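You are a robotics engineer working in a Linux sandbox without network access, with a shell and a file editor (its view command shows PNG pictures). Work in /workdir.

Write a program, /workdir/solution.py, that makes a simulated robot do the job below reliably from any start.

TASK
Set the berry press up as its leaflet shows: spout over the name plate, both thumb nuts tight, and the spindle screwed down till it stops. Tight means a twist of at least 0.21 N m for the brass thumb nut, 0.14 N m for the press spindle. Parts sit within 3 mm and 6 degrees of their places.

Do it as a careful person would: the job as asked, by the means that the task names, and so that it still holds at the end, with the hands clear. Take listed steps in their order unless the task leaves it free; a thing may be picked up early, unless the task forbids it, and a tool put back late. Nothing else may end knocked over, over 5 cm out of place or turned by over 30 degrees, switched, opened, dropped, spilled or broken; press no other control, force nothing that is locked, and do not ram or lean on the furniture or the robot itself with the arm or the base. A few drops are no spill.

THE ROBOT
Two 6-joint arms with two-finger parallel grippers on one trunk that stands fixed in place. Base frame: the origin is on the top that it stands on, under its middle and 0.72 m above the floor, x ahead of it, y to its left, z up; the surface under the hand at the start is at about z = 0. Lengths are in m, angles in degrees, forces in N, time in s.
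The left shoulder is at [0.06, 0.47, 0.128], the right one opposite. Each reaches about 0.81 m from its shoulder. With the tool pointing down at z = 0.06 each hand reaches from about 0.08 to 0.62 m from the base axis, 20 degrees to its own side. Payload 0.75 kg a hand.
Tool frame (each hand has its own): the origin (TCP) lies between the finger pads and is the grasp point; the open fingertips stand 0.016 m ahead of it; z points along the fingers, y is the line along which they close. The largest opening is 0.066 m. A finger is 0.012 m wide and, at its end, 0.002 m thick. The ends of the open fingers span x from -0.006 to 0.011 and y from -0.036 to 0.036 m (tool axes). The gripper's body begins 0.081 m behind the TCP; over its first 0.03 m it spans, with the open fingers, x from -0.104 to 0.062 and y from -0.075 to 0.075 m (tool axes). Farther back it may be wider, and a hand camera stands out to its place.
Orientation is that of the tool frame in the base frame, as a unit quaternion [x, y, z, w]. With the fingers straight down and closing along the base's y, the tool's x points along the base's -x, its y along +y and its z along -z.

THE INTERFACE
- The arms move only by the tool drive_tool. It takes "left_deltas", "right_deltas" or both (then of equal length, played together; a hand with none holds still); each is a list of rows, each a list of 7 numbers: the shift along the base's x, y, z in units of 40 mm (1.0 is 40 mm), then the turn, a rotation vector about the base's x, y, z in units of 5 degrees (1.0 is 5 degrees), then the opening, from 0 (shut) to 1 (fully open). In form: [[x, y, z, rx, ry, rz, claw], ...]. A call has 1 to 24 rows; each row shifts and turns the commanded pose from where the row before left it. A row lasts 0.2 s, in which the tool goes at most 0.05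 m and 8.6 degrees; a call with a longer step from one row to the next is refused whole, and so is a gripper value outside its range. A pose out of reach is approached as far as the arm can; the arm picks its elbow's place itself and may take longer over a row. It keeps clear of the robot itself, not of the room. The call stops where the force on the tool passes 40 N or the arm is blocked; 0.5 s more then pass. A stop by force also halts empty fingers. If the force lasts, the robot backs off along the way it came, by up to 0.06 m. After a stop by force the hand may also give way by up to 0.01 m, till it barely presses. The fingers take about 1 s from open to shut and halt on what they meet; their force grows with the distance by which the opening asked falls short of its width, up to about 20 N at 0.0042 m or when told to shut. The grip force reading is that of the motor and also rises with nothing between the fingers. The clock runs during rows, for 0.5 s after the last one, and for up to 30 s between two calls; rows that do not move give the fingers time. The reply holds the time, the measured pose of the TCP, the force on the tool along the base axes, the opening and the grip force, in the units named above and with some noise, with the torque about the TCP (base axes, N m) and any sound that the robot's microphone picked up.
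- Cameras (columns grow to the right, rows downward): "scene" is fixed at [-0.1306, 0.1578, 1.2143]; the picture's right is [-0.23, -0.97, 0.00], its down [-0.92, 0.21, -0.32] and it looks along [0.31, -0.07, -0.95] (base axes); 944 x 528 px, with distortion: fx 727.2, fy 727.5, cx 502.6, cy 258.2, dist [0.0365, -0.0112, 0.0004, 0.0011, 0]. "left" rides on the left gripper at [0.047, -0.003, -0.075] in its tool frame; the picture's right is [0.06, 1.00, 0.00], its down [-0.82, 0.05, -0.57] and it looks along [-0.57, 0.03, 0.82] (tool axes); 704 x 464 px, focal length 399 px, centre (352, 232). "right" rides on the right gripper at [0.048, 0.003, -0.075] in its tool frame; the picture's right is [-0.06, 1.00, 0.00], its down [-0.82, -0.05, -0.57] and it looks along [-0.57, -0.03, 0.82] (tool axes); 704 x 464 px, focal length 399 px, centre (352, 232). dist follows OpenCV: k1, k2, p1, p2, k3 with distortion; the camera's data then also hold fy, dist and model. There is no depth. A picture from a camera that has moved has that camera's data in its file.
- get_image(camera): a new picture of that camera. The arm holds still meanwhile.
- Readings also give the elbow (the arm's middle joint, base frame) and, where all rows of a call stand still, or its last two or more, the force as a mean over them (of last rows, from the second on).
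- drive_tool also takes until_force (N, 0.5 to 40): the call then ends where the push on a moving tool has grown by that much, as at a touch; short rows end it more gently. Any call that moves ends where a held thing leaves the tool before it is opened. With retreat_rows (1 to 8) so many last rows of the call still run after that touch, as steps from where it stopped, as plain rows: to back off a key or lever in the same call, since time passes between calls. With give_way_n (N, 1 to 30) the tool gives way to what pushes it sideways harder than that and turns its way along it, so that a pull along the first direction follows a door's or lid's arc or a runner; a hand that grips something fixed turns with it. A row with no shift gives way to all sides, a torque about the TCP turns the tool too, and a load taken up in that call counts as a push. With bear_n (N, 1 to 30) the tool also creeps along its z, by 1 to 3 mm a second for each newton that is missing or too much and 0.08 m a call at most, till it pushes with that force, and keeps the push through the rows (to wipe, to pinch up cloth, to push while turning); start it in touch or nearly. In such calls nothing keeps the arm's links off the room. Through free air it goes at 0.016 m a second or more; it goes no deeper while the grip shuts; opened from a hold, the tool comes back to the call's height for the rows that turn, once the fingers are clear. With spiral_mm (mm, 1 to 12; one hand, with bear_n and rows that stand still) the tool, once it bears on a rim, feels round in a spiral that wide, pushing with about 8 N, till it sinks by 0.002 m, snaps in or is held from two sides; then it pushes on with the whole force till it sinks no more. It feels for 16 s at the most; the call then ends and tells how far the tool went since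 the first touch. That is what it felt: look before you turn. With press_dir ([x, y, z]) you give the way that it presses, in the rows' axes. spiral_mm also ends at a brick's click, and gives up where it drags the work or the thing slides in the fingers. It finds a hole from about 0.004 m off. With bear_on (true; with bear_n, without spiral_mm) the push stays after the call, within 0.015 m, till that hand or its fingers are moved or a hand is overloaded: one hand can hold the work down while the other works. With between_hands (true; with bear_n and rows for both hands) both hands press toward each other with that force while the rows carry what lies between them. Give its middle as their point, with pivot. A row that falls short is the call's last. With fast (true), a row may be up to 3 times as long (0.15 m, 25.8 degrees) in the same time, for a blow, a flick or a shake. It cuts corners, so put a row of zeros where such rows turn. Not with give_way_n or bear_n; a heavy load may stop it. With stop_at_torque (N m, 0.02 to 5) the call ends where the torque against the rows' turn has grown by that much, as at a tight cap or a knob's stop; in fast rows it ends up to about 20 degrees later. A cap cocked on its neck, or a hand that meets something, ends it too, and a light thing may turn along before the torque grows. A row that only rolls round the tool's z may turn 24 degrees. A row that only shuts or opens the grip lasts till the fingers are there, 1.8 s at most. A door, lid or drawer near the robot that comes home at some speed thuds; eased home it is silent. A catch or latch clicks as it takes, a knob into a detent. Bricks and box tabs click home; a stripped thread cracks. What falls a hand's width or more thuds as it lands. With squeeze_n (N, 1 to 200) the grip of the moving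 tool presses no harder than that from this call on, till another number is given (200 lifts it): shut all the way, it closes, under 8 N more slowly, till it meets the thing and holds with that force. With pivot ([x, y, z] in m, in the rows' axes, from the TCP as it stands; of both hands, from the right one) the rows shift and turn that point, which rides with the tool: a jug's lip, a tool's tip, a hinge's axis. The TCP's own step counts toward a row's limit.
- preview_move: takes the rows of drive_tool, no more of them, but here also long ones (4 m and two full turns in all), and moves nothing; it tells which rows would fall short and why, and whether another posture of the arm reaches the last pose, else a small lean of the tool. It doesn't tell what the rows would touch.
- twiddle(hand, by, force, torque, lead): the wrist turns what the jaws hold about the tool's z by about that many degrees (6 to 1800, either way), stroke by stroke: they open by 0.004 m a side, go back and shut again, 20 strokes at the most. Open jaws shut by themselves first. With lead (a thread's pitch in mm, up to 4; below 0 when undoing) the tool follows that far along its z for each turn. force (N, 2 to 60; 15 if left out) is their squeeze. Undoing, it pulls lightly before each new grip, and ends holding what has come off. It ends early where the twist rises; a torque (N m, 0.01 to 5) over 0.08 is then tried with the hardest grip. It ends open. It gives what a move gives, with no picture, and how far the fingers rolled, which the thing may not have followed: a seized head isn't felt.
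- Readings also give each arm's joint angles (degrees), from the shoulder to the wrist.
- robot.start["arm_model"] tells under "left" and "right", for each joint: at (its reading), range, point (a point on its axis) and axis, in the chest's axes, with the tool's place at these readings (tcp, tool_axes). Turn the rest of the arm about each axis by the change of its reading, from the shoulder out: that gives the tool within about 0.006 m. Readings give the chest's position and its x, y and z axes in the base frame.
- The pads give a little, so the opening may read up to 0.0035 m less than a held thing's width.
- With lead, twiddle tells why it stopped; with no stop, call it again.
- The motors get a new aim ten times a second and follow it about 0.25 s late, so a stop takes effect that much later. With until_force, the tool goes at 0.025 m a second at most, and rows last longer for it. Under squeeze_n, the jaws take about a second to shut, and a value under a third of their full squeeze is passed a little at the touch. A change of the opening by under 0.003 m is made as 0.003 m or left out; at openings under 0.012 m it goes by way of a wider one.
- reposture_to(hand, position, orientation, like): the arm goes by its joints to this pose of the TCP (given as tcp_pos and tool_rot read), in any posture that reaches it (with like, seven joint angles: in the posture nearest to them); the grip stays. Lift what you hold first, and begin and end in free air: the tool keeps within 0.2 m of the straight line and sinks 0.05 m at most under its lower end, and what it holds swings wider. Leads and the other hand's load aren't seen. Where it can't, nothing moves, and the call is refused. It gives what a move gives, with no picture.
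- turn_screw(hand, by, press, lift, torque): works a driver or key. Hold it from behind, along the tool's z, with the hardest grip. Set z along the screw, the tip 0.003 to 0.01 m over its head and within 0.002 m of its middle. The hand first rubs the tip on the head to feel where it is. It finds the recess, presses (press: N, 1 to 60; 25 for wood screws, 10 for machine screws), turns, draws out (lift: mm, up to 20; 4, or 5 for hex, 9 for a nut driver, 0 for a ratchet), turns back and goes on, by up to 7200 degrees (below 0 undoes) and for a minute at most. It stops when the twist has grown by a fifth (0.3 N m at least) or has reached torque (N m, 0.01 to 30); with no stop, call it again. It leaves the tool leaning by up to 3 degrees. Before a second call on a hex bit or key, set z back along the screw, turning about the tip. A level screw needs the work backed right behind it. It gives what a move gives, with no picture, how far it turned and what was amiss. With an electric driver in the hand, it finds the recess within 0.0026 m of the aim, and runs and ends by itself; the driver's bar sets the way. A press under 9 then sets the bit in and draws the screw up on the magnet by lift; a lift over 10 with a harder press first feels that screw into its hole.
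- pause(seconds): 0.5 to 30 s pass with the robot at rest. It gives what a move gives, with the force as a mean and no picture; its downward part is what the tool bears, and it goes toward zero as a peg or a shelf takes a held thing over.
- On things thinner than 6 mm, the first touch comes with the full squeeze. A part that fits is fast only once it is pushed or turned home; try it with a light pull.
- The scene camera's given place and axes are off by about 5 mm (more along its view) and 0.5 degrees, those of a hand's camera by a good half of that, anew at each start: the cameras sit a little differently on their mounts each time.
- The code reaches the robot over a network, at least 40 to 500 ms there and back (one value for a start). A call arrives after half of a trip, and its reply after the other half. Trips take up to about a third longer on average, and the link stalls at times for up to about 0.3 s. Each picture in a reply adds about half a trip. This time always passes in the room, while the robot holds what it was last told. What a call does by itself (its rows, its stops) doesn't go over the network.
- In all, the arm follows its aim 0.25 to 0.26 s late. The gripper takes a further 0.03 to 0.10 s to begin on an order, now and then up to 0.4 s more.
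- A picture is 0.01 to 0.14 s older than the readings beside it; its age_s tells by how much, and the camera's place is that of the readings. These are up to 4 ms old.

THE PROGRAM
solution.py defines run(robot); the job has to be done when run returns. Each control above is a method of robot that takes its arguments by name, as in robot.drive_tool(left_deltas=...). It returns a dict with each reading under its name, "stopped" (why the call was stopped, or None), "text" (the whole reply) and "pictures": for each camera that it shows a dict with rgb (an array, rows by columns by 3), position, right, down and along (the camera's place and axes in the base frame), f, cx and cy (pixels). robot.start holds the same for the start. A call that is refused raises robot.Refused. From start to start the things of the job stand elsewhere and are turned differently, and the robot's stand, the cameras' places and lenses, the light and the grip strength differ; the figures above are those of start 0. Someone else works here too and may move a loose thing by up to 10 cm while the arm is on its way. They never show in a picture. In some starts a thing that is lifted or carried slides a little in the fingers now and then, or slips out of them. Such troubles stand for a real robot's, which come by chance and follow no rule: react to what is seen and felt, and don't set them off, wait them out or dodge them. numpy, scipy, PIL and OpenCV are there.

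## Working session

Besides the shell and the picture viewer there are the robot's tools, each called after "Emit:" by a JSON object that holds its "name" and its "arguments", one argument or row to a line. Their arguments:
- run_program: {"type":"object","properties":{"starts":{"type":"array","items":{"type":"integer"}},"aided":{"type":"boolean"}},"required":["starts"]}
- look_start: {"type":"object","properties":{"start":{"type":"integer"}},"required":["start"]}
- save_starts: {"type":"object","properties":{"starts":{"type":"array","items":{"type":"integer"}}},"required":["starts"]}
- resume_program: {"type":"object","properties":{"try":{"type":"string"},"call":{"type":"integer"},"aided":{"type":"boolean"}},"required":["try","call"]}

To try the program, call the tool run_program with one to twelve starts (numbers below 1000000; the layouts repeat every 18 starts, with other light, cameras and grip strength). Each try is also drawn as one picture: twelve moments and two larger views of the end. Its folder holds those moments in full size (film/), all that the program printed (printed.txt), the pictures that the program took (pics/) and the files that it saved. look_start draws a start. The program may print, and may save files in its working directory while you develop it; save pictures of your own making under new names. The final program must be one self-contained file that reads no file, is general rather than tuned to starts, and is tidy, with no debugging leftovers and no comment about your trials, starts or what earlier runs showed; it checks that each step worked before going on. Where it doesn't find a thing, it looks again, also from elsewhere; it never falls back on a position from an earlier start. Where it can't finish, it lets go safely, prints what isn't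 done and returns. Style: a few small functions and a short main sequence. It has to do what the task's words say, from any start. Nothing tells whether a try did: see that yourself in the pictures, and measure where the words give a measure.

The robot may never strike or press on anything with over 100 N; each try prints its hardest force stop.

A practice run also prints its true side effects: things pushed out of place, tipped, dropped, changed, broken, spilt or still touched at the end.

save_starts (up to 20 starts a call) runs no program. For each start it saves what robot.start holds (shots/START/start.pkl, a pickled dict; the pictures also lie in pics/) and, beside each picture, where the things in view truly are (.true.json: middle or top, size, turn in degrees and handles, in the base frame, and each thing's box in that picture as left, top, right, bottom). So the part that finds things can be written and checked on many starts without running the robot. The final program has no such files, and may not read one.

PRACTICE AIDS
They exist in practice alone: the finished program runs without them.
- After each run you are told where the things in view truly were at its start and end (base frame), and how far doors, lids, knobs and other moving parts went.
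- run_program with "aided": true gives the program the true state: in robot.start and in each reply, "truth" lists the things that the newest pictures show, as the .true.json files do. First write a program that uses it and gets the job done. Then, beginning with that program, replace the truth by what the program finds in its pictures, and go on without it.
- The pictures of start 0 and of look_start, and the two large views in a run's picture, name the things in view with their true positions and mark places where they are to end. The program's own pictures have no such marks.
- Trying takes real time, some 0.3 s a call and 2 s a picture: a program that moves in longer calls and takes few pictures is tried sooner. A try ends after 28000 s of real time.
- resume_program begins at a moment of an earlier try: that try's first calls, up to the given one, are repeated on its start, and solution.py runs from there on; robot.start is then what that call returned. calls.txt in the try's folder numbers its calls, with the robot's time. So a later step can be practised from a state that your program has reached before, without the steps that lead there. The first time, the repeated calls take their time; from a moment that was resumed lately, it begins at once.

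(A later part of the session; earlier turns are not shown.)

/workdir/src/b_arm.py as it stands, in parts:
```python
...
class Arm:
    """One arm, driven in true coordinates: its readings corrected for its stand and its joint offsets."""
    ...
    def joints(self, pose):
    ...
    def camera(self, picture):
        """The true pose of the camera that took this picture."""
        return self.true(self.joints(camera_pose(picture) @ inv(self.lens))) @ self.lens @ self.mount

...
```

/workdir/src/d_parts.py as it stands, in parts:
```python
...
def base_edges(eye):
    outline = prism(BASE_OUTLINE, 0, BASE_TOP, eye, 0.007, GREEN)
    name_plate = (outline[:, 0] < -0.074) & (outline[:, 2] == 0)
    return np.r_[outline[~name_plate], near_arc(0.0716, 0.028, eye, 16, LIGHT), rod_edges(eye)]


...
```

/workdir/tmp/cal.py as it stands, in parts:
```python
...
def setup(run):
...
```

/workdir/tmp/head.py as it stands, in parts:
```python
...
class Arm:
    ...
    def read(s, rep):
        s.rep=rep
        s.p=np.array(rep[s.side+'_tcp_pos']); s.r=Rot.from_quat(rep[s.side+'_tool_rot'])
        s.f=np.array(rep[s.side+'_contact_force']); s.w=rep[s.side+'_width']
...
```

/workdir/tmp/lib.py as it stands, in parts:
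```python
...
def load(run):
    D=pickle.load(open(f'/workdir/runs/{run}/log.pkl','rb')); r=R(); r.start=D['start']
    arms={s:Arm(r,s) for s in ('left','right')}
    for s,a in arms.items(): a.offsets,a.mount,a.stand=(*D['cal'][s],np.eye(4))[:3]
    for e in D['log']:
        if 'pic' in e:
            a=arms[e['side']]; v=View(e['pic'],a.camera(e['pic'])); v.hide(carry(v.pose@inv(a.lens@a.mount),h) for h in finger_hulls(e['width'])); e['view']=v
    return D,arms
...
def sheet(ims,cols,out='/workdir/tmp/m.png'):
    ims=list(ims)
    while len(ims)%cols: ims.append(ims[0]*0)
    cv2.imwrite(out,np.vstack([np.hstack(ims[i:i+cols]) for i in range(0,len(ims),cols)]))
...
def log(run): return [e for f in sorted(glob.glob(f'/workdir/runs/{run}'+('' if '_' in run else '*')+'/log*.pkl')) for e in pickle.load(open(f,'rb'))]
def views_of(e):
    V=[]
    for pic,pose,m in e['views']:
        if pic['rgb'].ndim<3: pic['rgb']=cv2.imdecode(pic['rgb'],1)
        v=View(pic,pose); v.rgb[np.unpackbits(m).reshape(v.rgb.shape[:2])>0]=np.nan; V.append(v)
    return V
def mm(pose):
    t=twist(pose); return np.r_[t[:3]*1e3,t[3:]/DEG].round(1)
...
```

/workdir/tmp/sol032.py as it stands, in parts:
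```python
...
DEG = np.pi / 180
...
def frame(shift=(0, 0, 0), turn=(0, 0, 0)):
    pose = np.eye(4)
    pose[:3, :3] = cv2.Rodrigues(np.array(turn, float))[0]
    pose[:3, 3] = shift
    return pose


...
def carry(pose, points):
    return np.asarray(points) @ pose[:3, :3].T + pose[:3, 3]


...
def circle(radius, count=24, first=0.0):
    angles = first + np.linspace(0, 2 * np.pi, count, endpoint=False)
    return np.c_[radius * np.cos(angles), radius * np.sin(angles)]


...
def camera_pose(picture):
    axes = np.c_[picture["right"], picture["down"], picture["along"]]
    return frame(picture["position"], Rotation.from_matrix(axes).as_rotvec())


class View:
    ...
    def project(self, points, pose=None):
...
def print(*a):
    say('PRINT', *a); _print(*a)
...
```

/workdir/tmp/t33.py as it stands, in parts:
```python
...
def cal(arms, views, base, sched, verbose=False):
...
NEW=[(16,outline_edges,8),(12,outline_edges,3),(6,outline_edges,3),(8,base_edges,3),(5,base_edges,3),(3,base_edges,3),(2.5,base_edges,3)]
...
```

```bash
cd /workdir && cat tmp/cal.py tmp/t33.py tmp/lib.py tmp/shown.py tmp/t28.py tmp/brief.sh; ls runs | tail -20; nproc
```

```text
exec(open('/workdir/tmp/lib.py').read())
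import json,os
np.set_printoptions(precision=1)
def pics(run,n=20):
    P=[]
    for f in sorted(glob.glob(f'/workdir/runs/{run}/pics/*.png'))[:n]:
        d=json.load(open(f[:-4]+'.json')); d['rgb']=cv2.imread(f)[...,::-1].copy(); d['name']=os.path.basename(f); P.append(d)
    return P
def setup(run):
    st=min((pickle.load(open(f,'rb')) for f in glob.glob(f'/workdir/runs/{run}/state*.pkl')),key=lambda s:s['n'])
    arms=[]
    for d in st['arms']:
        a=Arm.__new__(Arm); a.__dict__.update(d); a.stand,a.offsets,a.mount=np.eye(4),np.zeros(6),np.eye(4); arms.append(a)
    P=[p for p in pics(run) if not p['name'].startswith('000')]
    base,_=rough_base(View(P[0]),np.arange(-40,41,2)*DEG); V=[]
    for p in P[1:17]:
        a=arms['right' in p['name']]; v=View(p,a.camera(p)); v.hide(carry(v.pose@inv(a.lens),h) for h in finger_hulls(.066)); V.append((a,v))
    return arms,V,base,st
def rods(V,base,half=.02,size=200):
    ims=[]
    for y in (ROD_Y,-ROD_Y):
        for a,v in V: ims.append(crop(v,carry(base,(0,y,.16)),half,size,carry(base,rod_edges(carry(inv(base),v.pose[:3,3]))[:,:3])))
    return ims
exec(open('/workdir/tmp/cal.py').read())
def outline_edges(eye):
    return base_edges(eye)[:-32]
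def cal(arms, views, base, sched, verbose=False):
    per_arm = np.r_[np.array([1, 1, 1, 3, 3, 4]) * DEG, [0.003] * 3, [0.3 * DEG] * 3, 0.002, 0.002, 0.003, [0.35 * DEG] * 2]
    spread = np.r_[0.05, 0.05, 0.2, per_arm, per_arm]
    fingers = [finger_view([view for taker, view in views if taker is arm]) for arm in arms]
    def adopt(x):
        for arm, view, own in zip(arms, fingers, x[3:].reshape(2, -1)):
            arm.offsets, arm.mount = own[:6].copy(), frame(own[6:9], own[9:12])
            arm.stand = frame(arm.shoulder + own[12:15], (*own[15:], 0)) @ frame(-arm.shoulder)
            view.pose = arm.lens @ arm.mount
        for arm, view in views:
            view.pose = arm.camera(view.picture)
        return base @ frame((x[0], x[1], 0), (0, 0, x[2]))
    def residuals(x):
        pose = adopt(x)
        return np.concatenate([misfit(view, pose, found) for (_, view), found in zip(views, matches)]
                              + [misfit(view, np.eye(4), found) for view, found in zip(fingers, tips)])
    x = np.zeros(len(spread)); adopt(x)
    if not hasattr(views[0][1],'rb'):
        for _,view in views: view.rb=rough_base(view, heading(base) + np.arange(-16, 17, 2) * DEG)[0]
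    seen_at = [view.rb for _, view in views]
    for reach,edges,n in sched:
        matches = [match(view, pose, edges(carry(inv(pose), view.pose[:3, 3])), reach) for (_, view), pose in zip(views, seen_at)]
        tips = [match(view, np.eye(4), fingertip_edges(), 2.5 * reach) for view in fingers]
        x = solve(residuals, x, spread, noise=reach / 4, rounds=n)
        seen_at = [adopt(x)] * len(views)
    B=seen_at[0]; out=[]
    for a,f in zip(arms,fingers):
        q=[]
        for E in (outline_edges,rod_edges):
            M=[(v,match(v,B,E(carry(inv(B),v.pose[:3,3])),2.5)) for t,v in views if t is a]
            q.append(sum((abs(misfit(v,B,m))<1).sum() for v,m in M)/sum(m[3] for v,m in M))
        m=match(f,np.eye(4),fingertip_edges(),6); q.append((abs(misfit(f,np.eye(4),m))<1.5).sum()/36)
        out.append(f'{a.offsets/DEG} m{mm(a.mount)[:3]} q{(np.array(q)*100).astype(int)}')
    return B,fingers,' '.join(' | '.join(out).split())
OLD=[(12,base_edges,8),(8,base_edges,3),(5,base_edges,3),(3,base_edges,3),(2.5,base_edges,3)]
NEW=[(16,outline_edges,8),(12,outline_edges,3),(6,outline_edges,3),(8,base_edges,3),(5,base_edges,3),(3,base_edges,3),(2.5,base_edges,3)]
if __name__=='__main__':
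  for run in sys.argv[1:]:
    arms,V,b0,st=setup(run)
    for s in (OLD,NEW): print(run[-7:],cal(arms,V,b0,s)[2])
import sys,pickle,time; sys.path.insert(0,'/workdir')
import glob; exec("".join(open(f).read() for f in sorted(glob.glob("/workdir/src/*.py"))))
np.set_printoptions(precision=4, suppress=True, linewidth=200)
class R: pass
def load(run):
    D=pickle.load(open(f'/workdir/runs/{run}/log.pkl','rb')); r=R(); r.start=D['start']
    arms={s:Arm(r,s) for s in ('left','right')}
    for s,a in arms.items(): a.offsets,a.mount,a.stand=(*D['cal'][s],np.eye(4))[:3]
    for e in D['log']:
        if 'pic' in e:
            a=arms[e['side']]; v=View(e['pic'],a.camera(e['pic'])); v.hide(carry(v.pose@inv(a.lens@a.mount),h) for h in finger_hulls(e['width'])); e['view']=v
    return D,arms
def crop(v,centre,half,size=400,pts=None,more=None,gamma=1):
    u=v.project(np.array(centre,float)); d=norm(np.array(centre)-v.pose[:3,3]); h=half/d*v.picture['f']; k=size/(2*h)
    sg=-1 if v.picture['rgb'].shape[1]==704 else 1
    M=np.array([[sg*k,0,size/2-sg*k*u[0]],[0,sg*k,size/2-sg*k*u[1]]])
    im=cv2.warpAffine(np.ascontiguousarray(v.picture['rgb'][...,::-1]),M,(size,size),flags=cv2.INTER_CUBIC)
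    if gamma!=1: im=(255*(im/255.)**gamma).astype(np.uint8)
    if pts is not None:
        for q in v.project(pts): cv2.circle(im,tuple((16*(M@np.r_[q,1])).round().astype(int)),16,(255,0,255),-1,shift=4)
    if more is not None:
        for q in more: cv2.circle(im,tuple((16*(M@np.r_[q,1])).round().astype(int)),16,(255,255,0),-1,shift=4)
    return im
def sheet(ims,cols,out='/workdir/tmp/m.png'):
    ims=list(ims)
    while len(ims)%cols: ims.append(ims[0]*0)
    cv2.imwrite(out,np.vstack([np.hstack(ims[i:i+cols]) for i in range(0,len(ims),cols)]))
def label(im,t):
    cv2.putText(im,t,(3,14),0,.45,(255,0,0),1,cv2.LINE_AA); return im
PARTS={p.name:p for p in (PAN,DRUM,PLATE,BLOCK,COLUMN,YOKE,NUT,SPINDLE)}
def log(run): return [e for f in sorted(glob.glob(f'/workdir/runs/{run}'+('' if '_' in run else '*')+'/log*.pkl')) for e in pickle.load(open(f,'rb'))]
def views_of(e):
    V=[]
    for pic,pose,m in e['views']:
        if pic['rgb'].ndim<3: pic['rgb']=cv2.imdecode(pic['rgb'],1)
        v=View(pic,pose); v.rgb[np.unpackbits(m).reshape(v.rgb.shape[:2])>0]=np.nan; V.append(v)
    return V
def mm(pose):
    t=twist(pose); return np.r_[t[:3]*1e3,t[3:]/DEG].round(1)
def shown(e,half=.1,size=460,mid=None):
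    ims=[]; part=PARTS[e['part']]
    for v in views_of(e):
        P=carry(e['pose'],part.edges(carry(inv(e['pose']),v.pose[:3,3]))[:,:3]); more=None
        if 'base' in e: more=v.project(carry(e['base'],base_edges(carry(inv(e['base']),v.pose[:3,3]))[:,:3]))
        c=carry(e['pose'],(0,0,part.face_z/2 if mid is None else mid))
        w=View(dict(v.picture,rgb=np.where(np.isnan(v.rgb),v.picture['rgb']*.6+[60,0,0],v.picture['rgb']).astype(np.uint8)),v.pose)
        ims.append(label(crop(w,c,half,size,P,more),f"{e['tag']} {e['n']}"))
    return ims
exec(open('/workdir/tmp/lib.py').read())
# shown.py run half size cols mid call...
L={e['n']:e for e in log(sys.argv[1])}
sheet([im for i in sys.argv[6:] for im in shown(L[int(i)],float(sys.argv[2]),int(sys.argv[3]),float(sys.argv[5]))],int(sys.argv[4]))
exec(open('/workdir/tmp/fit.py').read())
np.set_printoptions(precision=1)
name=sys.argv[1]; part=PARTS[name]
for run in sys.argv[2:]:
  for i,e in enumerate(log(run)):
    if e['part']!=name or e['tag']=='survey': continue
    V=views_of(e)
    if e['tag']!='gauge':
        p,c=locate(part.edges,V,around(e['pose'],.003,.003),UPRIGHT); print(i,e['tag'],mm(inv(e['pose'])@p),round(c,2)); continue
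    base=e['base']
    for v in V: v.posts=posts_at(base,ROD_POSTS)
    p,_=locate(part.edges,V,around(e['pose'],0,1,np.arange(-3,4)*min(part.period/7,6*DEG)),FINE)
    p=refine(part.edges,V,p,p,np.array(FINE),.003,base)
    print(i,mm(inv(base)@e['pose']),'->',mm(inv(base)@p),round(evidence(part.edges,V,p),2))
#!/bin/bash
for d in /workdir/runs/$1_start*; do echo "== $(basename $d)"; sed -E 's/  regrip \[[^]]*\] [0-9.]+//g; s/ +/ /g' $d/dev.txt | grep -E "${2:-PRINT|SOUND|tighten|STOP}" | grep -v "torque grew" | sed -E 's/0\.([0-9]+),/\1/g; s/the commanded pose.*//' | cut -c1-${3:-190}; done
025_start0
026_start0
027_start0
028_start0
029_start0
030_start0
031_start1
031_start12
031_start14
031_start3
032_start1
032_start12
032_start3
032_start8
033_start20
033_start22
033_start23
033_start24
033_start25
033_start32
2
```

```bash
cd /workdir && grep -n "" runs/033_start24/dev.txt | sed -n '1,200p' | cut -c1-260 | grep -v "^.*regrip" | sed -n '48,125p'
```

```text
48:[287 401s] SOUND ['heard: thud']
49:[287 401s] PRINT Trying again: the block slipped out of the fingers.
50:[303 423s] survey block:(438 130 0.72 0.89),(478 270 0.45 0.55),(522 576 0.49 0.52)
51:[306 429s] close [-0.   1.1  1.5 -0.1  0.1 89.5] 0.91
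52:[306 429s] plan block 0.89 tilt 15 yaws -35 -7
53:[309 432s] pre-grasp [ 0.5 -0.1 -0.7  0.1 -0.7  0.1] 0.91
54:[316 440s] gripped 0.0411
55:[326 454s] gauge block moved [-0.1  0.2 -1.8  0.5 -0.1  0.4] at [  0.1   0.4 190.    0.3  -0.2   0.4] 0.71
56:[333 462s] gauge block moved [1.2 0.7 0.  0.2 0.  0.2] at [  2.3   1.1 136.7   0.2   0.    0.1] 0.82
57:[343 472s] lower (-1.3 0.2 38.4) (-0.6 0.3 28.6) (-0.4 1.0 25.9) (2.4 0.4 21.7) (3.0 -2.6 21.9) (-1.0 -0.3 18.5) (0.6 0.1 14.6) (-1.9 -0.0 7.0) (0.5 -0.1 1.4)
58:[348 477s] gauge block moved [-0.5 -1.1 -0.2 -0.6  0.3 -0.1] at [ 0.5 -1.7 90.4 -0.7  0.4 -0.5] 0.84
59:[354 484s] lower (0.6 0.3 0.2)
60:[359 488s] gauge block moved [-0.2  0.4  0.4  0.1  0.  -0. ] at [ 0.2  0.9 88.8  0.2  0.1 -0.3] 0.84
61:[370 501s] gauge block moved [ 0.9  1.2 -0.4  1.3 -1.3  0.2] at [ 1.   1.1 89.1  1.3 -1.3  0.2] 0.82
62:[373 510s] PLACED block [ 1.   1.1 89.1  1.3 -1.3  0.2] []
63:[382 521s] survey column:(324 -256 0.58 0.90),(308 -314 0.42 0.93),(336 -244 0.64 0.53) yoke:(133 -232 0.85 0.97),(93 -338 0.37 0.69),(173 -124 0.36 0.57) nut:(228 -242 0.90 0.97),(258 -172 0.86 0.96),(137 -230 0.50 0.78) spindle:(287 -396 0.72 0.92)
64:[385 529s] close [-0.5 -0.2 -0.3  0.1  0.1  0. ] 0.89
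65:[385 529s] plan column 2.23 tilt 45 yaws -30 38
66:[388 535s] pre-grasp [-1.6 -1.1  0.6 -0.1  0.2  0. ] 0.84
67:[394 542s] gripped 0.0187
68:[404 558s] gauge column moved [ 1.5 -0.4  0.9 -0.1 -1.6 -0. ] at [  1.8  88.1 195.8   0.3  -1.7  45.4] 0.93
69:[411 565s] gauge column moved [ 0.9 -0.1 -2.3 -0.2  0.8  0. ] at [  0.7  88.7 189.4  -0.3   0.9  45.1] 0.93
70:[431 584s] lower (0.3 -1.0 152.0) (-0.5 0.5 148.6) (-0.4 -0.6 146.2) (0.3 -0.4 142.7) (1.3 -0.4 142.3) (1.4 0.8 138.7) (0.6 0.3 131.4) (-0.1 -0.1 121.3) (-0.7 0.6 107.9) (-0.2 0.1 96.4) (0.4 0.6 87.4) (0.0 0.5 73.0) (0.5 0.5 60.3) (-0.2 0.2 45.4) (-0.1 0.1 
71:[442 597s] gauge column moved [ 0.1 -1.2  0.  -0.5 -0.3  0. ] at [ 1.  87.2 22.  -0.4 -0.5 45. ] 0.88
72:[445 606s] PLACED column [ 1.  87.2 22.  -0.4 -0.5 45. ] []
73:[454 617s] survey column:(308 -315 0.53 0.92),(343 -245 0.67 0.40),(308 -332 0.45 0.46) yoke:(133 -232 0.84 0.97),(92 -338 0.36 0.68),(174 -121 0.36 0.57) nut:(228 -242 0.90 0.97),(258 -172 0.85 0.96),(136 -228 0.50 0.78) spindle:(287 -396 0.72 0.93)
74:[457 624s] close [-0.7 -0.6  0.3 -0.  -0.1 -0. ] 0.91
75:[457 624s] plan column 1.9 tilt 45 yaws 60 38
76:[460 629s] pre-grasp [-0.2  0.9 -1.3  0.2  0.3 -0. ] 0.81
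77:[465 635s] gripped 0.0187
78:[475 650s] gauge column moved [-2.2  4.1  1.8  2.5 -0.4  0.3] at [ -6.2 -86.1 195.6   3.    1.   45.3] 0.87
79:[482 658s] gauge column moved [ 1.  -1.6 -0.5 -0.9  0.2  0.1] at [  3.1 -87.5 189.8  -0.7  -0.5  45.7] 0.84
80:[496 672s] lower (-0.5 -0.1 155.9) (-0.3 -0.8 149.7) (1.0 -1.1 146.4) (0.9 -0.8 146.6) (2.8 0.1 146.4) (4.2 0.4 146.1) (3.2 -0.8 143.8) (1.2 -0.7 143.3) (0.8 -0.7 140.9) (0.9 -1.0 140.4) (-0.1 -1.8 140.1) (0.8 -0.8 139.5) (2.1 -0.5 138.9)
81:[506 682s] gauge column moved [ 2.9  0.2  8.1 -0.  -2.8  0.1] at [  3.  -86.9 200.3   0.9  -2.5  44.7] 0.87
82:[513 689s] gauge column moved [-0.3  1.9  0.5  2.1  0.3  0.4] at [ -0.8 -86.4 190.3   1.9   1.1  44.9] 0.81
83:[521 697s] lower (-0.2 -0.6 156.1) (-0.1 0.1 150.5) (-0.3 1.3 147.5) (0.5 1.5 147.5) (1.2 0.6 147.3) (1.5 0.6 147.3) (1.9 0.1 147.2)
84:[531 707s] gauge column moved [-1.4  1.2  0.8  1.3  1.7  0.1] at [ -2.3 -86.7 195.4   0.7   2.   45.3] 0.78
85:[538 714s] gauge column moved [-0.2  0.5 -0.2  0.4 -0.2  0.1] at [ -0.3 -88.3 190.2   0.2  -0.4  45.4] 0.8
86:[546 722s] lower (-0.7 0.5 156.8) (1.9 0.0 151.8) (0.3 0.6 147.9) (1.3 0.3 147.8) (3.0 0.7 147.5) (2.9 0.6 147.5) (3.0 1.2 147.4)
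87:[556 732s] gauge column moved [-2.7 -0.1  1.1 -0.8  1.6 -0.1] at [ -1.6 -90.3 191.7  -1.5   1.2  45.1] 0.82
88:[563 739s] gauge column moved [ 2.6 -0.1 -0.3  0.  -5.2  0.7] at [  1.6 -84.6 187.8   2.3  -5.   46.1] 0.77
89:[598 773s] lower (0.4 -0.7 155.7) (-0.1 -1.1 152.1) (-0.3 -1.0 148.5) (3.3 -0.2 148.2) (2.9 -0.9 148.0) (2.5 -0.7 148.0) (1.9 -0.8 146.2) (1.8 -1.0 145.9) (0.2 -0.9 143.9) (0.8 -1.1 143.4) (1.2 -1.7 141.7) (1.9 -1.3 141.5) (1.2 -1.4 141.2) (1.6 -1.9 139.7) 
90:[609 786s] gauge column moved [-1.3  0.6  0.3  0.2 -0.2  0. ] at [ -1.3 -88.4  22.3   0.3  -0.2  45. ] 0.76
91:[612 795s] PLACED column [ -1.3 -88.4  22.3   0.3  -0.2  45. ] []
92:[621 806s] survey yoke:(133 -232 0.85 0.97),(93 -339 0.36 0.69),(174 -121 0.36 0.58) nut:(228 -242 0.91 0.97),(258 -171 0.86 0.96),(137 -231 0.49 0.76) spindle:(287 -396 0.73 0.94)
93:[624 815s] close [ 0.5  1.1  1.4 -0.1  0.   0.1] 0.93
94:[624 815s] plan yoke 0.52 tilt 10 yaws 69 83
95:[627 818s] pre-grasp [-0.2  1.1 -1.4 -0.1 -0.   0. ] 0.9
96:[632 824s] gripped 0.0297
97:[642 839s] gauge yoke moved [-0.4 -0.3  0.4  0.7 -0.6 -0.1] at [  0.6  -0.  194.2   0.9  -0.6  -0.7] 0.89
98:[649 847s] gauge yoke moved [ 0.1 -0.9 -0.7  0.1  0.3  0.1] at [  0.1  -0.3 191.9  -0.1   0.6   0.2] 0.9
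99:[659 857s] lower (0.1 0.2 41.6) (-0.5 -0.2 34.7) (0.9 0.9 33.9) (-0.5 0.2 30.2) (-0.3 -0.4 29.1) (-0.1 0.4 23.7) (-0.5 -0.1 17.0) (-0.7 -0.4 5.5) (-0.7 0.4 1.7)
100:[670 870s] gauge yoke moved [-1.   1.2 -0.3  0.1 -1.1 -0.6] at [ -1.    1.2 136.    0.1  -1.1  -0.6] 0.89
101:[672 878s] PLACED yoke [ -1.    1.2 136.    0.1  -1.1  -0.6] []
102:[681 889s] survey nut:(228 -242 0.90 0.97),(257 -172 0.86 0.96),(263 145 0.44 0.68) spindle:(287 -396 0.72 0.93)
103:[684 896s] close [-1.  -0.2  0.2 -0.   0.  10. ] 0.9
104:[684 896s] plan nut 1.26 tilt 30 yaws 2 53
105:[687 902s] pre-grasp [-0.9 -0.9  1.9 -0.  -0.1  1.2] 0.79
106:[692 908s] gripped 0.0286
107:[703 924s] gauge nut moved [ 1.2 -0.5  0.5 -0.4 -3.   1.1] at [  2.7  89.7 195.8   1.1  -3.3  60.8] 0.86
108:[710 931s] gauge nut moved [ 3.5 -0.2 -4.1 -0.2 -1.7  9. ] at [  2.9  88.7 183.6   0.3  -1.4  69.3] 0.67
109:[718 940s] lower (1.4 1.8 16.2) (-0.8 0.9 8.4) (-0.3 -1.2 5.1) (1.2 -0.8 4.7) (1.2 -0.9 4.7) (0.7 -1.0 4.1) (-1.3 0.1 -1.4)
110:[729 953s] gauge nut moved [-4.2 -0.8 -1.9 -6.2 -1.6 -1.3] at [ -1.4  84.  158.1  -4.7  -4.7  58.6] 0.55
111:[739 968s] survey nut:(257 -173 0.90 0.97),(264 121 0.36 0.70) spindle:(285 -397 0.81 0.83)
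112:[742 976s] close [-0.6  0.2 -0.3 -0.   0.   3.7] 0.9
113:[742 976s] plan nut 1.32 tilt 30 yaws 26 53
114:[745 980s] pre-grasp [-1.  -0.4  1.2 -0.  -0.2 -0.8] 0.85
115:[752 988s] gripped 0.0286
116:[762 1003s] gauge nut moved [ 0.5 -0.8  0.4 -0.6 -2.6  8.5] at [  2.7  86.1 195.2   0.6  -2.4  68.1] 0.82
117:[769 1010s] gauge nut moved [-0.4  0.1  0.1 -0.4  0.2  1.4] at [ -0.2  88.3 185.3  -0.9   0.2  69.8] 0.87
118:[789 1030s] SOUND ['heard: thud']
119:[789 1030s] lower (-0.3 0.5 17.0) (0.1 0.5 16.9) (0.5 -0.5 16.0) (0.7 -0.3 14.1) (1.9 -0.9 12.3) (2.0 -0.8 9.4) (1.3 -1.0 9.4) (-0.1 -0.6 8.8) (-0.4 -0.6 7.5) (-1.9 -0.0 7.3) (-2.0 0.1 7.3) (-0.8 -0.3 6.7) (0.5 -0.3 5.9) (0.5 -0.4 5.9) (0.4 -0.3 5.9) (0.9 
120:[790 1032s] SOUND ['heard: thud']
121:[791 1032s] SOUND ['heard: thud']
122:[792 1034s] SOUND ['heard: thud']
123:[800 1043s] gauge nut moved [ 6.3  2.1 -2.9 -2.3 -6.7 13.7] at [  1.4  94.5 157.1   1.5  -7.4  73.6] 0.41
124:[810 1060s] survey nut:(258 134 0.35 0.64) spindle:(287 -396 0.73 0.92)
125:[813 1067s] close [ 1.3 -2.7  0.2 -0.  -0.  -0.6] 0.4
```

```bash
cd /workdir && cat > tmp/t34.py <<'E'
exec(open('/workdir/tmp/lib.py').read())
np.set_printoptions(precision=1)
def arms_of(run):
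    st=min((pickle.load(open(f,'rb')) for f in glob.glob(f'/workdir/runs/{run}/state*.pkl')),key=lambda s:s['n'])
    A=[]
    for d in st['arms']:
        a=Arm.__new__(Arm); a.__dict__.update(d); A.append(a)
    return A,st['base']
def raw(A,v):
    return min((a.camera(v.picture) for a in A),key=lambda c:norm(c-v.pose))
if __name__=='__main__':
  for run in sys.argv[2:]:
    A,base=arms_of(run)
    for e in log(run):
        if e['tag']!='gauge' or e['part'] not in sys.argv[1]: continue
        V=views_of(e); t=e['pose'][:3,3]; out=[]
        for v in V:
            c=raw(A,v); d=carry(inv(v.pose),t)-carry(inv(c),t); out.append(str(d[:2]*1e3))
        print(run[-7:],e['n'],e['part'],mm(inv(base)@e['pose'])[:5],*out)
E
python3 tmp/t34.py column,nut 033_start24 033_start22 | sed -E 's/ +/ /g'
```

```text
start24 404 column [ 1.8 88.1 195.8 0.3 -1.7] [0.4 0.2] [-1. 0.8] [ 0. -0.3]
start24 411 column [ 0.7 88.7 189.4 -0.3 0.9] [-1. 0.5] [-0.3 -0.1] [-0.2 -1. ]
start24 442 column [ 1. 87.2 22. -0.4 -0.5] [1.3 1.1] [0. 0.7] [0.8 0.2]
start24 475 column [ -6.2 -86.1 195.6 3. 1. ] [-0.4 -0.2] [-1.5 0.6] [-0.7 0.1]
start24 482 column [ 3.1 -87.5 189.8 -0.7 -0.5] [-1. 0.5] [-0.6 -0.3] [-0.4 0.5]
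start24 506 column [ 3. -86.9 200.3 0.9 -2.5] [-0.5 -0.4] [-1.8 0.4] [-0.7 0.5]
start24 513 column [ -0.8 -86.4 190.3 1.9 1.1] [-0.9 0.8] [-0.5 0. ] [-0.7 0.3]
start24 531 column [ -2.3 -86.7 195.4 0.7 2. ] [-0.7 -0.1] [-1.2 0.3] [-0.2 0.3]
start24 538 column [ -0.3 -88.3 190.2 0.2 -0.4] [-0.8 0.3] [-0.8 -0.1] [-0.1 0.1]
start24 556 column [ -1.6 -90.3 191.7 -1.5 1.2] [-0.5 -0. ] [-1. 0.] [-0.5 0.3]
start24 563 column [ 1.6 -84.6 187.8 2.3 -5. ] [-1. 0.2] [-0.9 -0.1] [-0.3 -0.2]
start24 609 column [ -1.3 -88.4 22.3 0.3 -0.2] [ 0. -0.7] [-0.3 0. ] [ 1.1 -0.1]
start24 703 nut [ 2.7 89.7 195.8 1.1 -3.3] [ 0.2 -0.2] [-1.1 0.8] [ 0.5 -0.5]
start24 710 nut [ 2.9 88.7 183.6 0.3 -1.4] [-1. 0.4] [-0.3 -0.4] [ 0.7 -0.3]
start24 729 nut [ -1.4 84. 158.1 -4.7 -4.7] [ 0. -0.9] [-0.1 0.1] [-0.2 0.8]
start24 762 nut [ 2.7 86.1 195.2 0.6 -2.4] [-0.4 -0.3] [-0.8 0.6] [ 0.3 -0.7]
start24 769 nut [ -0.2 88.3 185.3 -0.9 0.2] [-0.9 0.5] [ 0. -0.9] [ 0.3 -0.4]
start24 800 nut [ 1.4 94.5 157.1 1.5 -7.4] [0.1 0.4] [ 0. -0.3] [ 0.3 -0.1]
start24 824 nut [ -2.3 89. 154.6 3.1 -1.5] [0. 0.2] [0. 0.3] [ 0.2 -0. ]
start24 849 nut [ -1. 89.5 153.9 2.6 -4.7] [-0.3 -0.5] [0.3 0.7] [ 0.6 -0. ]
start24 873 nut [ -1. 89.8 153.8 3.1 -3.7] [-0.5 0.1] [0.2 0.5] [1. 0.2]
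start24 900 nut [ -1.5 88.3 153.3 1.8 -0.8] [-0.1 -0.1] [0.3 0.3] [0.4 0. ]
start22 457 column [ -1.2 86.4 197.9 -0.1 0.1] [ 0.1 -0.1] [-0.5 0.4] [-0.5 -0.6]
start22 464 column [ -1.9 87.3 187. 0.1 0.1] [-0.3 0.4] [-0.1 -0.2] [-0.5 -0.7]
start22 494 column [-0.4 87.9 22.2 -0.2 0.2] [-0.2 -0. ] [-0. 0.3] [0.2 0.3]
start22 526 column [ -2.5 -90.9 194.5 -0.5 -0.1] [-0.1 0.3] [-0.6 0.3] [0.1 0.6]
start22 533 column [ -0.7 -88. 191.9 0.8 0.6] [-1.4 -0.2] [-0.3 0.1] [0.2 0.7]
start22 564 column [ -0.3 -88.2 21.8 0. 0.1] [-0.3 0.4] [-0.5 0.8] [0.3 0.1]
start22 660 nut [ -2.3 89.2 189.7 -0.6 0.5] [-0.5 0.1] [-0.3 0.7] [0.1 0.4]
start22 667 nut [ -0.4 85.6 186.4 0.1 0. ] [0.3 0.8] [-0.7 -0. ] [ 0.1 -0.1]
start22 682 nut [ -0. 88.7 159.9 -0.7 0.7] [-0.2 -0.1] [-0.4 0.7] [ 0.1 -0.6]
start22 751 nut [ -0.5 89. 155.7 -0.9 0.7] [-0.6 0.2] [0.2 0.2] [-0.6 -0.7]
start22 800 nut [ -0.5 88.8 155.6 -1. 1. ] [-0.8 0. ] [0.4 0.2] [-0.5 -0.6]
start22 853 nut [ -0.4 88.7 154.1 -2.2 0.1] [-0.6 0.4] [-0.1 0.1] [-0.4 -0.6]
start22 902 nut [ -0.2 88. 153.2 -3.3 1.1] [-0.4 -0.1] [0.4 0.1] [-0.3 -0. ]
start22 933 nut [ -1.8 -86.1 196.1 -1.4 1.5] [0.7 0.5] [-0.3 0.2] [-0.3 -0.4]
start22 940 nut [ 1.2 -88.4 188.4 0.3 0.1] [-0.6 0. ] [0.7 0.3] [-0.2 -0.3]
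start22 958 nut [ 0.2 -88.1 159.9 -1. 0.1] [-0.1 0.3] [-0.5 0.4] [ 0.1 -0.6]
start22 1023 nut [ 0.3 -87.3 152.9 0. -1.9] [-0.1 -0.1] [-0.6 0. ] [ 0. -0.3]
```

```bash
cd /workdir && python3 tmp/shown.py 033_start24 0.085 520 3 0.04 475 563
```

```text
(no output)
```

View /workdir/tmp/m.png

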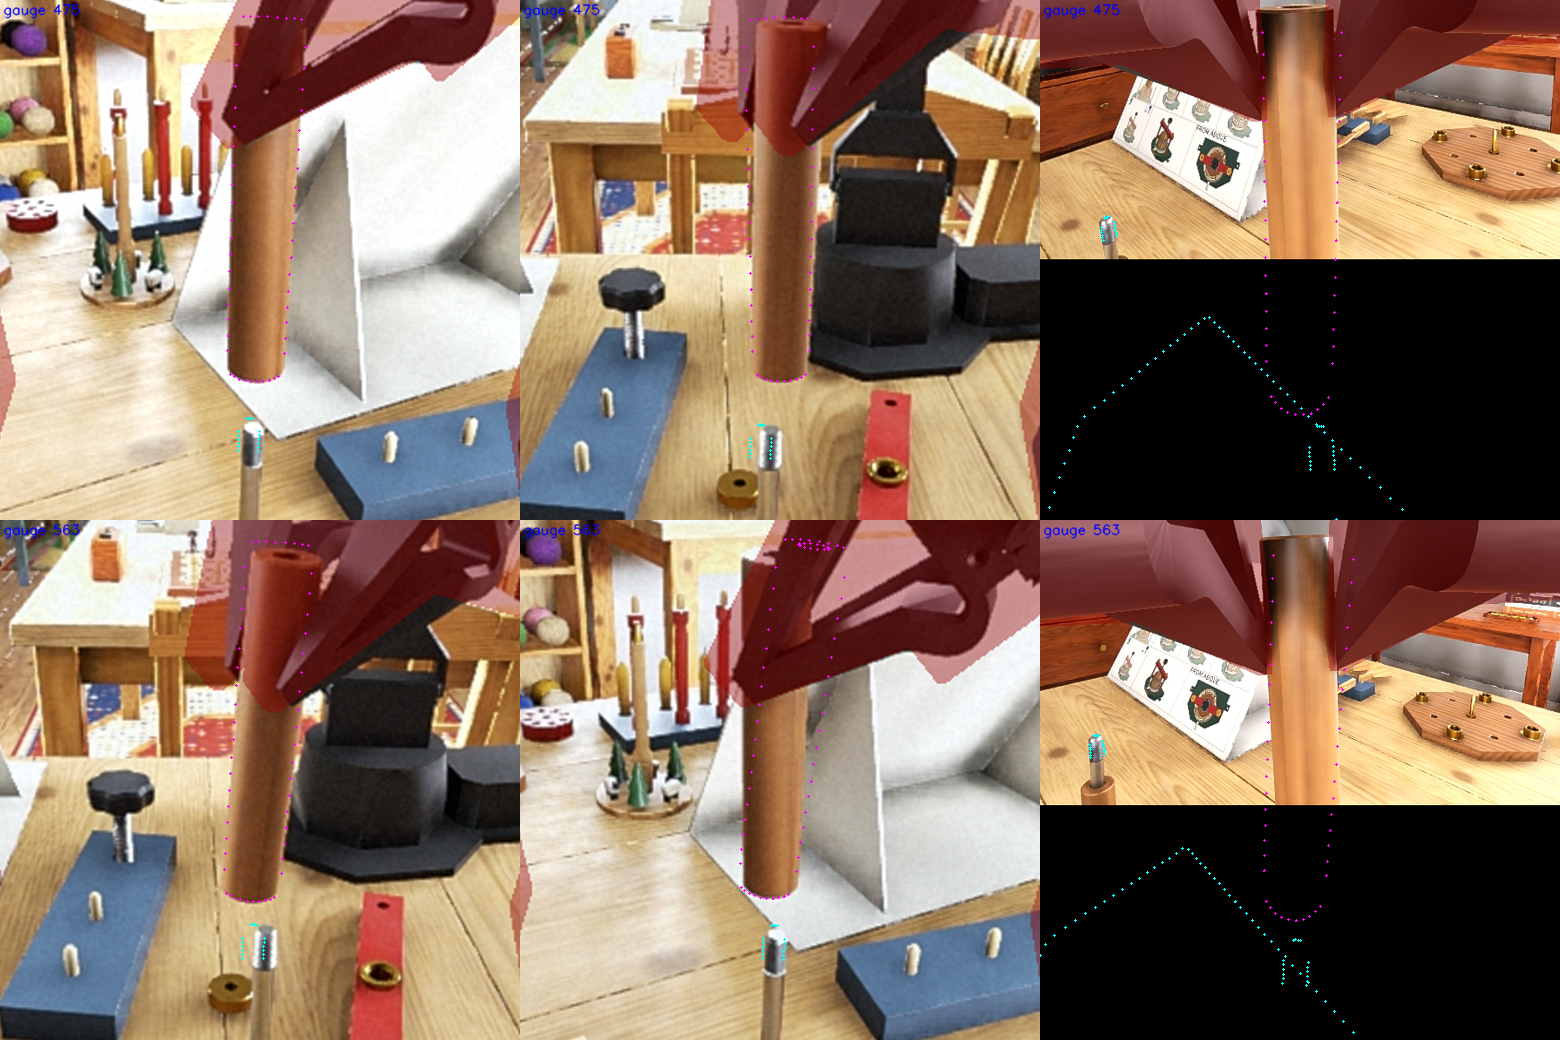

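```bash
cd /workdir && python3 tmp/t33.py 033_start24 && cat > tmp/t35.py <<'E'
__name__='x'
exec(open('/workdir/tmp/t33.py').read()); exec(open('/workdir/tmp/t34.py').read().split('\n',1)[1])
run=sys.argv[1]
A,base=arms_of(run)
arms,V,b0,st=setup(run); B,_,s=cal(arms,V,b0,NEW)
L={e['n']:e for e in log(run)}
ims=[]
for n in sys.argv[2:]:
  for v in views_of(L[int(n)])[:2]:
    k=int(np.argmin([norm(a.camera(v.picture)-v.pose) for a in A]))
    print(A[k].joints(camera_pose(v.picture)@inv(A[k].lens))/DEG, v.picture.get('age_s'))
    im=cv2.resize(np.ascontiguousarray(v.picture['rgb'][...,::-1]),None,fx=1.4,fy=1.4)
    for c,b,col in ((A[k].camera(v.picture),base,(255,0,255)),(arms[k].camera(v.picture),B,(255,255,0))):
        for q in v.project(carry(b,base_edges(carry(inv(b),c[:3,3]))[:,:3]),c): cv2.circle(im,tuple((16*((q+.5)*1.4-.5)).round().astype(int)),16,col,-1,shift=4)
    ims.append(im[::-1,::-1])
sheet(ims,2)
for a,v in V[:8]: print(a.joints(camera_pose(v.picture)@inv(a.lens))/DEG)
E
python3 tmp/t35.py 033_start24 563
```

```text
start24 [ 0.9 0.3 -0.2 -1.9 0.7 -0.4] m[ 0.1 -4.8 4.7] q[ 79 57 100] | [ 0.5 -0.6 0. -1.2 -0.6 0.5] m[-0.1 0.4 -6.6] q[83 59 80]
start24 [ 0.9 0.3 -0.2 -1.9 0.7 -0.4] m[ 0.1 -4.8 4.7] q[ 80 57 100] | [ 0.5 -0.6 0. -1.2 -0.6 0.5] m[-0.1 0.4 -6.6] q[83 60 80]
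[-52.1  20.1  58.7 -18.3  85.1  52.1] 0.038
[-90.6  20.7  57.8  19.8  84.6 -49.1] 0.03
[-64.  -20.9  89.    0.1 117.7   1.1]
[-92.9  -6.3 100.5  15.2  73.6 -50.5]
[-78.3  22.9  61.8   0.4  95.4 -48.4]
[-68.2  20.3  67.7   0.   92.   -1.4]
[-55.2  39.6  39.    0.1 101.5  94.8]
[-55.9  26.1  56.9   0.3  97.1  64.4]
[-43.7  -9.4 102.3 -15.   72.9  48.7]
[-47.4 -36.3 123.2 -17.4  62.   32. ]
```

View /workdir/tmp/m.png

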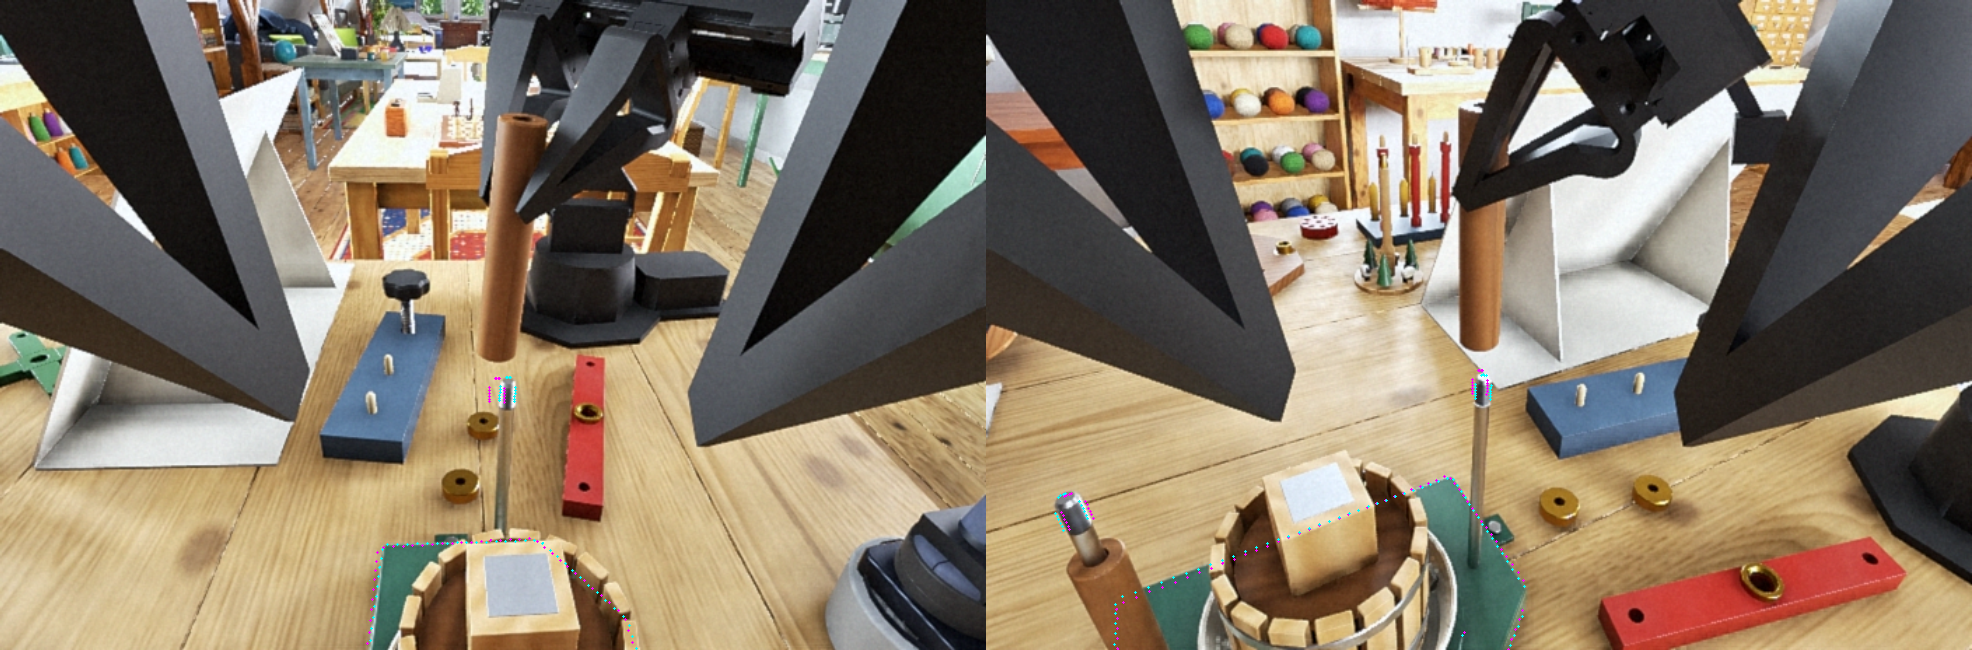

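```bash
cd /workdir && grep -h calib runs/033_start*/dev.txt runs/032_start*/dev.txt | sed -E 's/ +/ /g'; python3 - <<'E'
__name__='x'
exec(open('/workdir/tmp/t34.py').read())
for r in (24,25):
    A,b=arms_of(f'033_start{r}')
    for a in A: print(a.offsets/DEG, mm(a.mount), mm(frame(-a.shoulder)@a.stand@frame(a.shoulder)))
E
python3 tmp/t33.py 033_start20 033_start22 033_start23 033_start25 033_start32; ls runs/033_start24/pics | head -24
```

```text
[39 65s] calib [268.4 -29.1 0. 0. 0. -10.8] [array([-0.9, -0.1, -0.1, 0. , -2.4, -4.1]), array([-1.9, -0.1, 0.4, 3.4, 1.7, 0.2])]
[39 66s] calib [243.1 -2.9 0. 0. 0. -11.8] [array([-1.3, -0.2, -0.3, 4.2, 1.2, 0.2]), array([ 0.7, 0.4, 0.1, -2.1, 0.7, 1.4])]
[39 74s] calib [270.3 13.9 0. 0. 0. -5.5] [array([ 0.4, -0.1, -0.7, -1.2, 1. , 3.1]), array([ 0.2, -0.1, 0.1, -1.1, 0.9, 0.4])]
[39 62s] calib [253.3 0.9 0. 0. 0. -6.7] [array([-0. , 0.5, -0.3, -1.9, 0.8, -0.5]), array([ 1.2, -0.6, -0.1, -1.2, -0.6, 0.5])]
[39 63s] calib [251.1 6.6 0. 0. 0. 0.9] [array([-1.5, 0.4, 1.2, 6. , -0.3, 3.9]), array([-0.3, -0. , -0.1, 3. , 0.2, 0.1])]
[39 68s] calib [260.2 14.1 0. 0. 0. -0.1] [array([ 0.1, -0.3, 0.4, -0.6, 0. , 1.2]), array([-0.9, -0.1, 0.1, 1.8, 1.3, 2.3])]
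[39 78s] calib [263.7 17.2 0. 0. 0. 7.4] [array([ 0.2, -0. , 0.3, 1.3, 1.8, -1.8]), array([ 0. , -0.1, -0. , 1.5, -0.3, -0.9])]
[39 63s] calib [254.5 9.5 0. 0. 0. 1.4] [array([ 0.2, 0. , -0.4, -0.8, -0.2, 0.9]), array([-0.6, 0.7, 0.4, 1.4, -0.6, 4.3])]
[39 76s] calib [232.4 -0.5 0. 0. 0. -2.3] [array([ 1.3, 0.4, -0. , -2.9, 1.4, 0.5]), array([-0.6, -0.3, -0.1, 1.9, 0.9, -0.4])]
[39 70s] calib [247.7 -15.7 0. 0. 0. -6.5] [array([ 1. , 0.6, -0.3, -2.5, 1.5, 5.5]), array([ 0.2, -0.6, 0.5, -0.1, -0.1, 3.8])]
[-0.   0.5 -0.3 -1.9  0.8 -0.5] [ 0.  -4.6  4.7 -0.2  0.1 -0.2] [ 0.3  2.4 -3.3 -0.3 -1.2  0. ]
[ 1.2 -0.6 -0.1 -1.2 -0.6  0.5] [-0.1  0.2 -6.7 -0.1  0.   0.1] [-0.3 -2.4 -2.2 -0.2  0.5  0. ]
[-1.5  0.4  1.2  6.  -0.3  3.9] [  1.4   0.5 -10.1   0.5  -0.1  -0. ] [-0.4 -0.2  3.9 -0.7  0.8  0. ]
[-0.3 -0.  -0.1  3.   0.2  0.1] [ 2.6 -1.5  2.4  0.1 -0.6 -0.1] [ 0.4  0.2 -1.7  0.1 -0.2  0. ]
start20 [-0.9 -0.1 -0.1 0. -2.4 -4.1] m[-0.8 0.2 -0.7] q[ 70 54 100] | [-1.9 -0.1 0.4 3.4 1.7 0.2] m[ 0.5 0.8 -2.2] q[ 82 46 100]
start20 [-0.9 -0.1 -0.1 0. -2.4 -4.1] m[-0.8 0.2 -0.7] q[ 70 54 100] | [-1.9 -0.1 0.4 3.4 1.7 0.2] m[ 0.5 0.8 -2.2] q[ 82 46 100]
start22 [-1.3 -0.2 -0.3 4.2 1.2 0.2] m[-2.4 1.5 -4.7] q[ 77 50 100] | [ 0.7 0.4 0.1 -2.1 0.7 1.4] m[-0.1 4.2 -2.1] q[77 52 83]
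start22 [-1.3 -0.2 -0.3 4.2 1.2 0.2] m[-2.5 1.5 -4.7] q[ 77 51 100] | [ 0.7 0.4 0.1 -2.1 0.7 1.4] m[-0.1 4.2 -2.1] q[77 52 83]
start23 [ 0.4 -0.1 -0.7 -1.2 1. 3.1] m[-0.7 -2. 0.4] q[ 81 65 100] | [ 0.2 -0.1 0.1 -1.1 0.9 0.4] m[ 1.2 2.7 -0.9] q[82 68 91]
start23 [ 0.4 -0.1 -0.7 -1.2 1. 3.1] m[-0.8 -2. 0.4] q[ 81 64 100] | [ 0.2 -0.1 0.1 -1.1 0.9 0.4] m[ 1.2 2.7 -0.9] q[82 68 91]
start25 [-1.6 -0.6 0.5 6.1 0.5 4. ] m[ 1.1 -0.1 -9.9] q[67 17 97] | [-0.4 -0. -0.1 3. 0.2 0.1] m[ 2.6 -1.5 2.4] q[ 82 54 100]
start25 [-1.6 -0.5 0.2 6.1 0.7 4. ] m[ 1.1 0. -10.8] q[ 77 51 100] | [-0.7 0.1 -0.2 3. 0.2 0. ] m[ 2.6 -1.5 2.3] q[ 82 51 100]
start32 [ 0.1 -0.3 0.4 -0.6 0. 1.2] m[ 0.9 -0.9 -1. ] q[ 75 60 100] | [-0.9 -0.1 0.1 1.8 1.3 2.3] m[ 1.6 2.4 -2.9] q[ 83 45 100]
start32 [ 0.1 -0.3 0.4 -0.6 0. 1.2] m[ 0.9 -0.9 -1. ] q[ 75 60 100] | [-0.9 -0.1 0.1 1.8 1.3 2.4] m[ 1.6 2.4 -2.9] q[ 83 45 100]
000_left.json
000_left.png
000_right.json
000_right.png
000_scene.json
000_scene.png
006_scene.json
006_scene.png
008_left.json
008_left.png
011_left.json
011_left.png
013_left.json
013_left.png
016_left.json
016_left.png
018_left.json
018_left.png
021_left.json
021_left.png
023_left.json
023_left.png
025_left.json
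025_left.png
```

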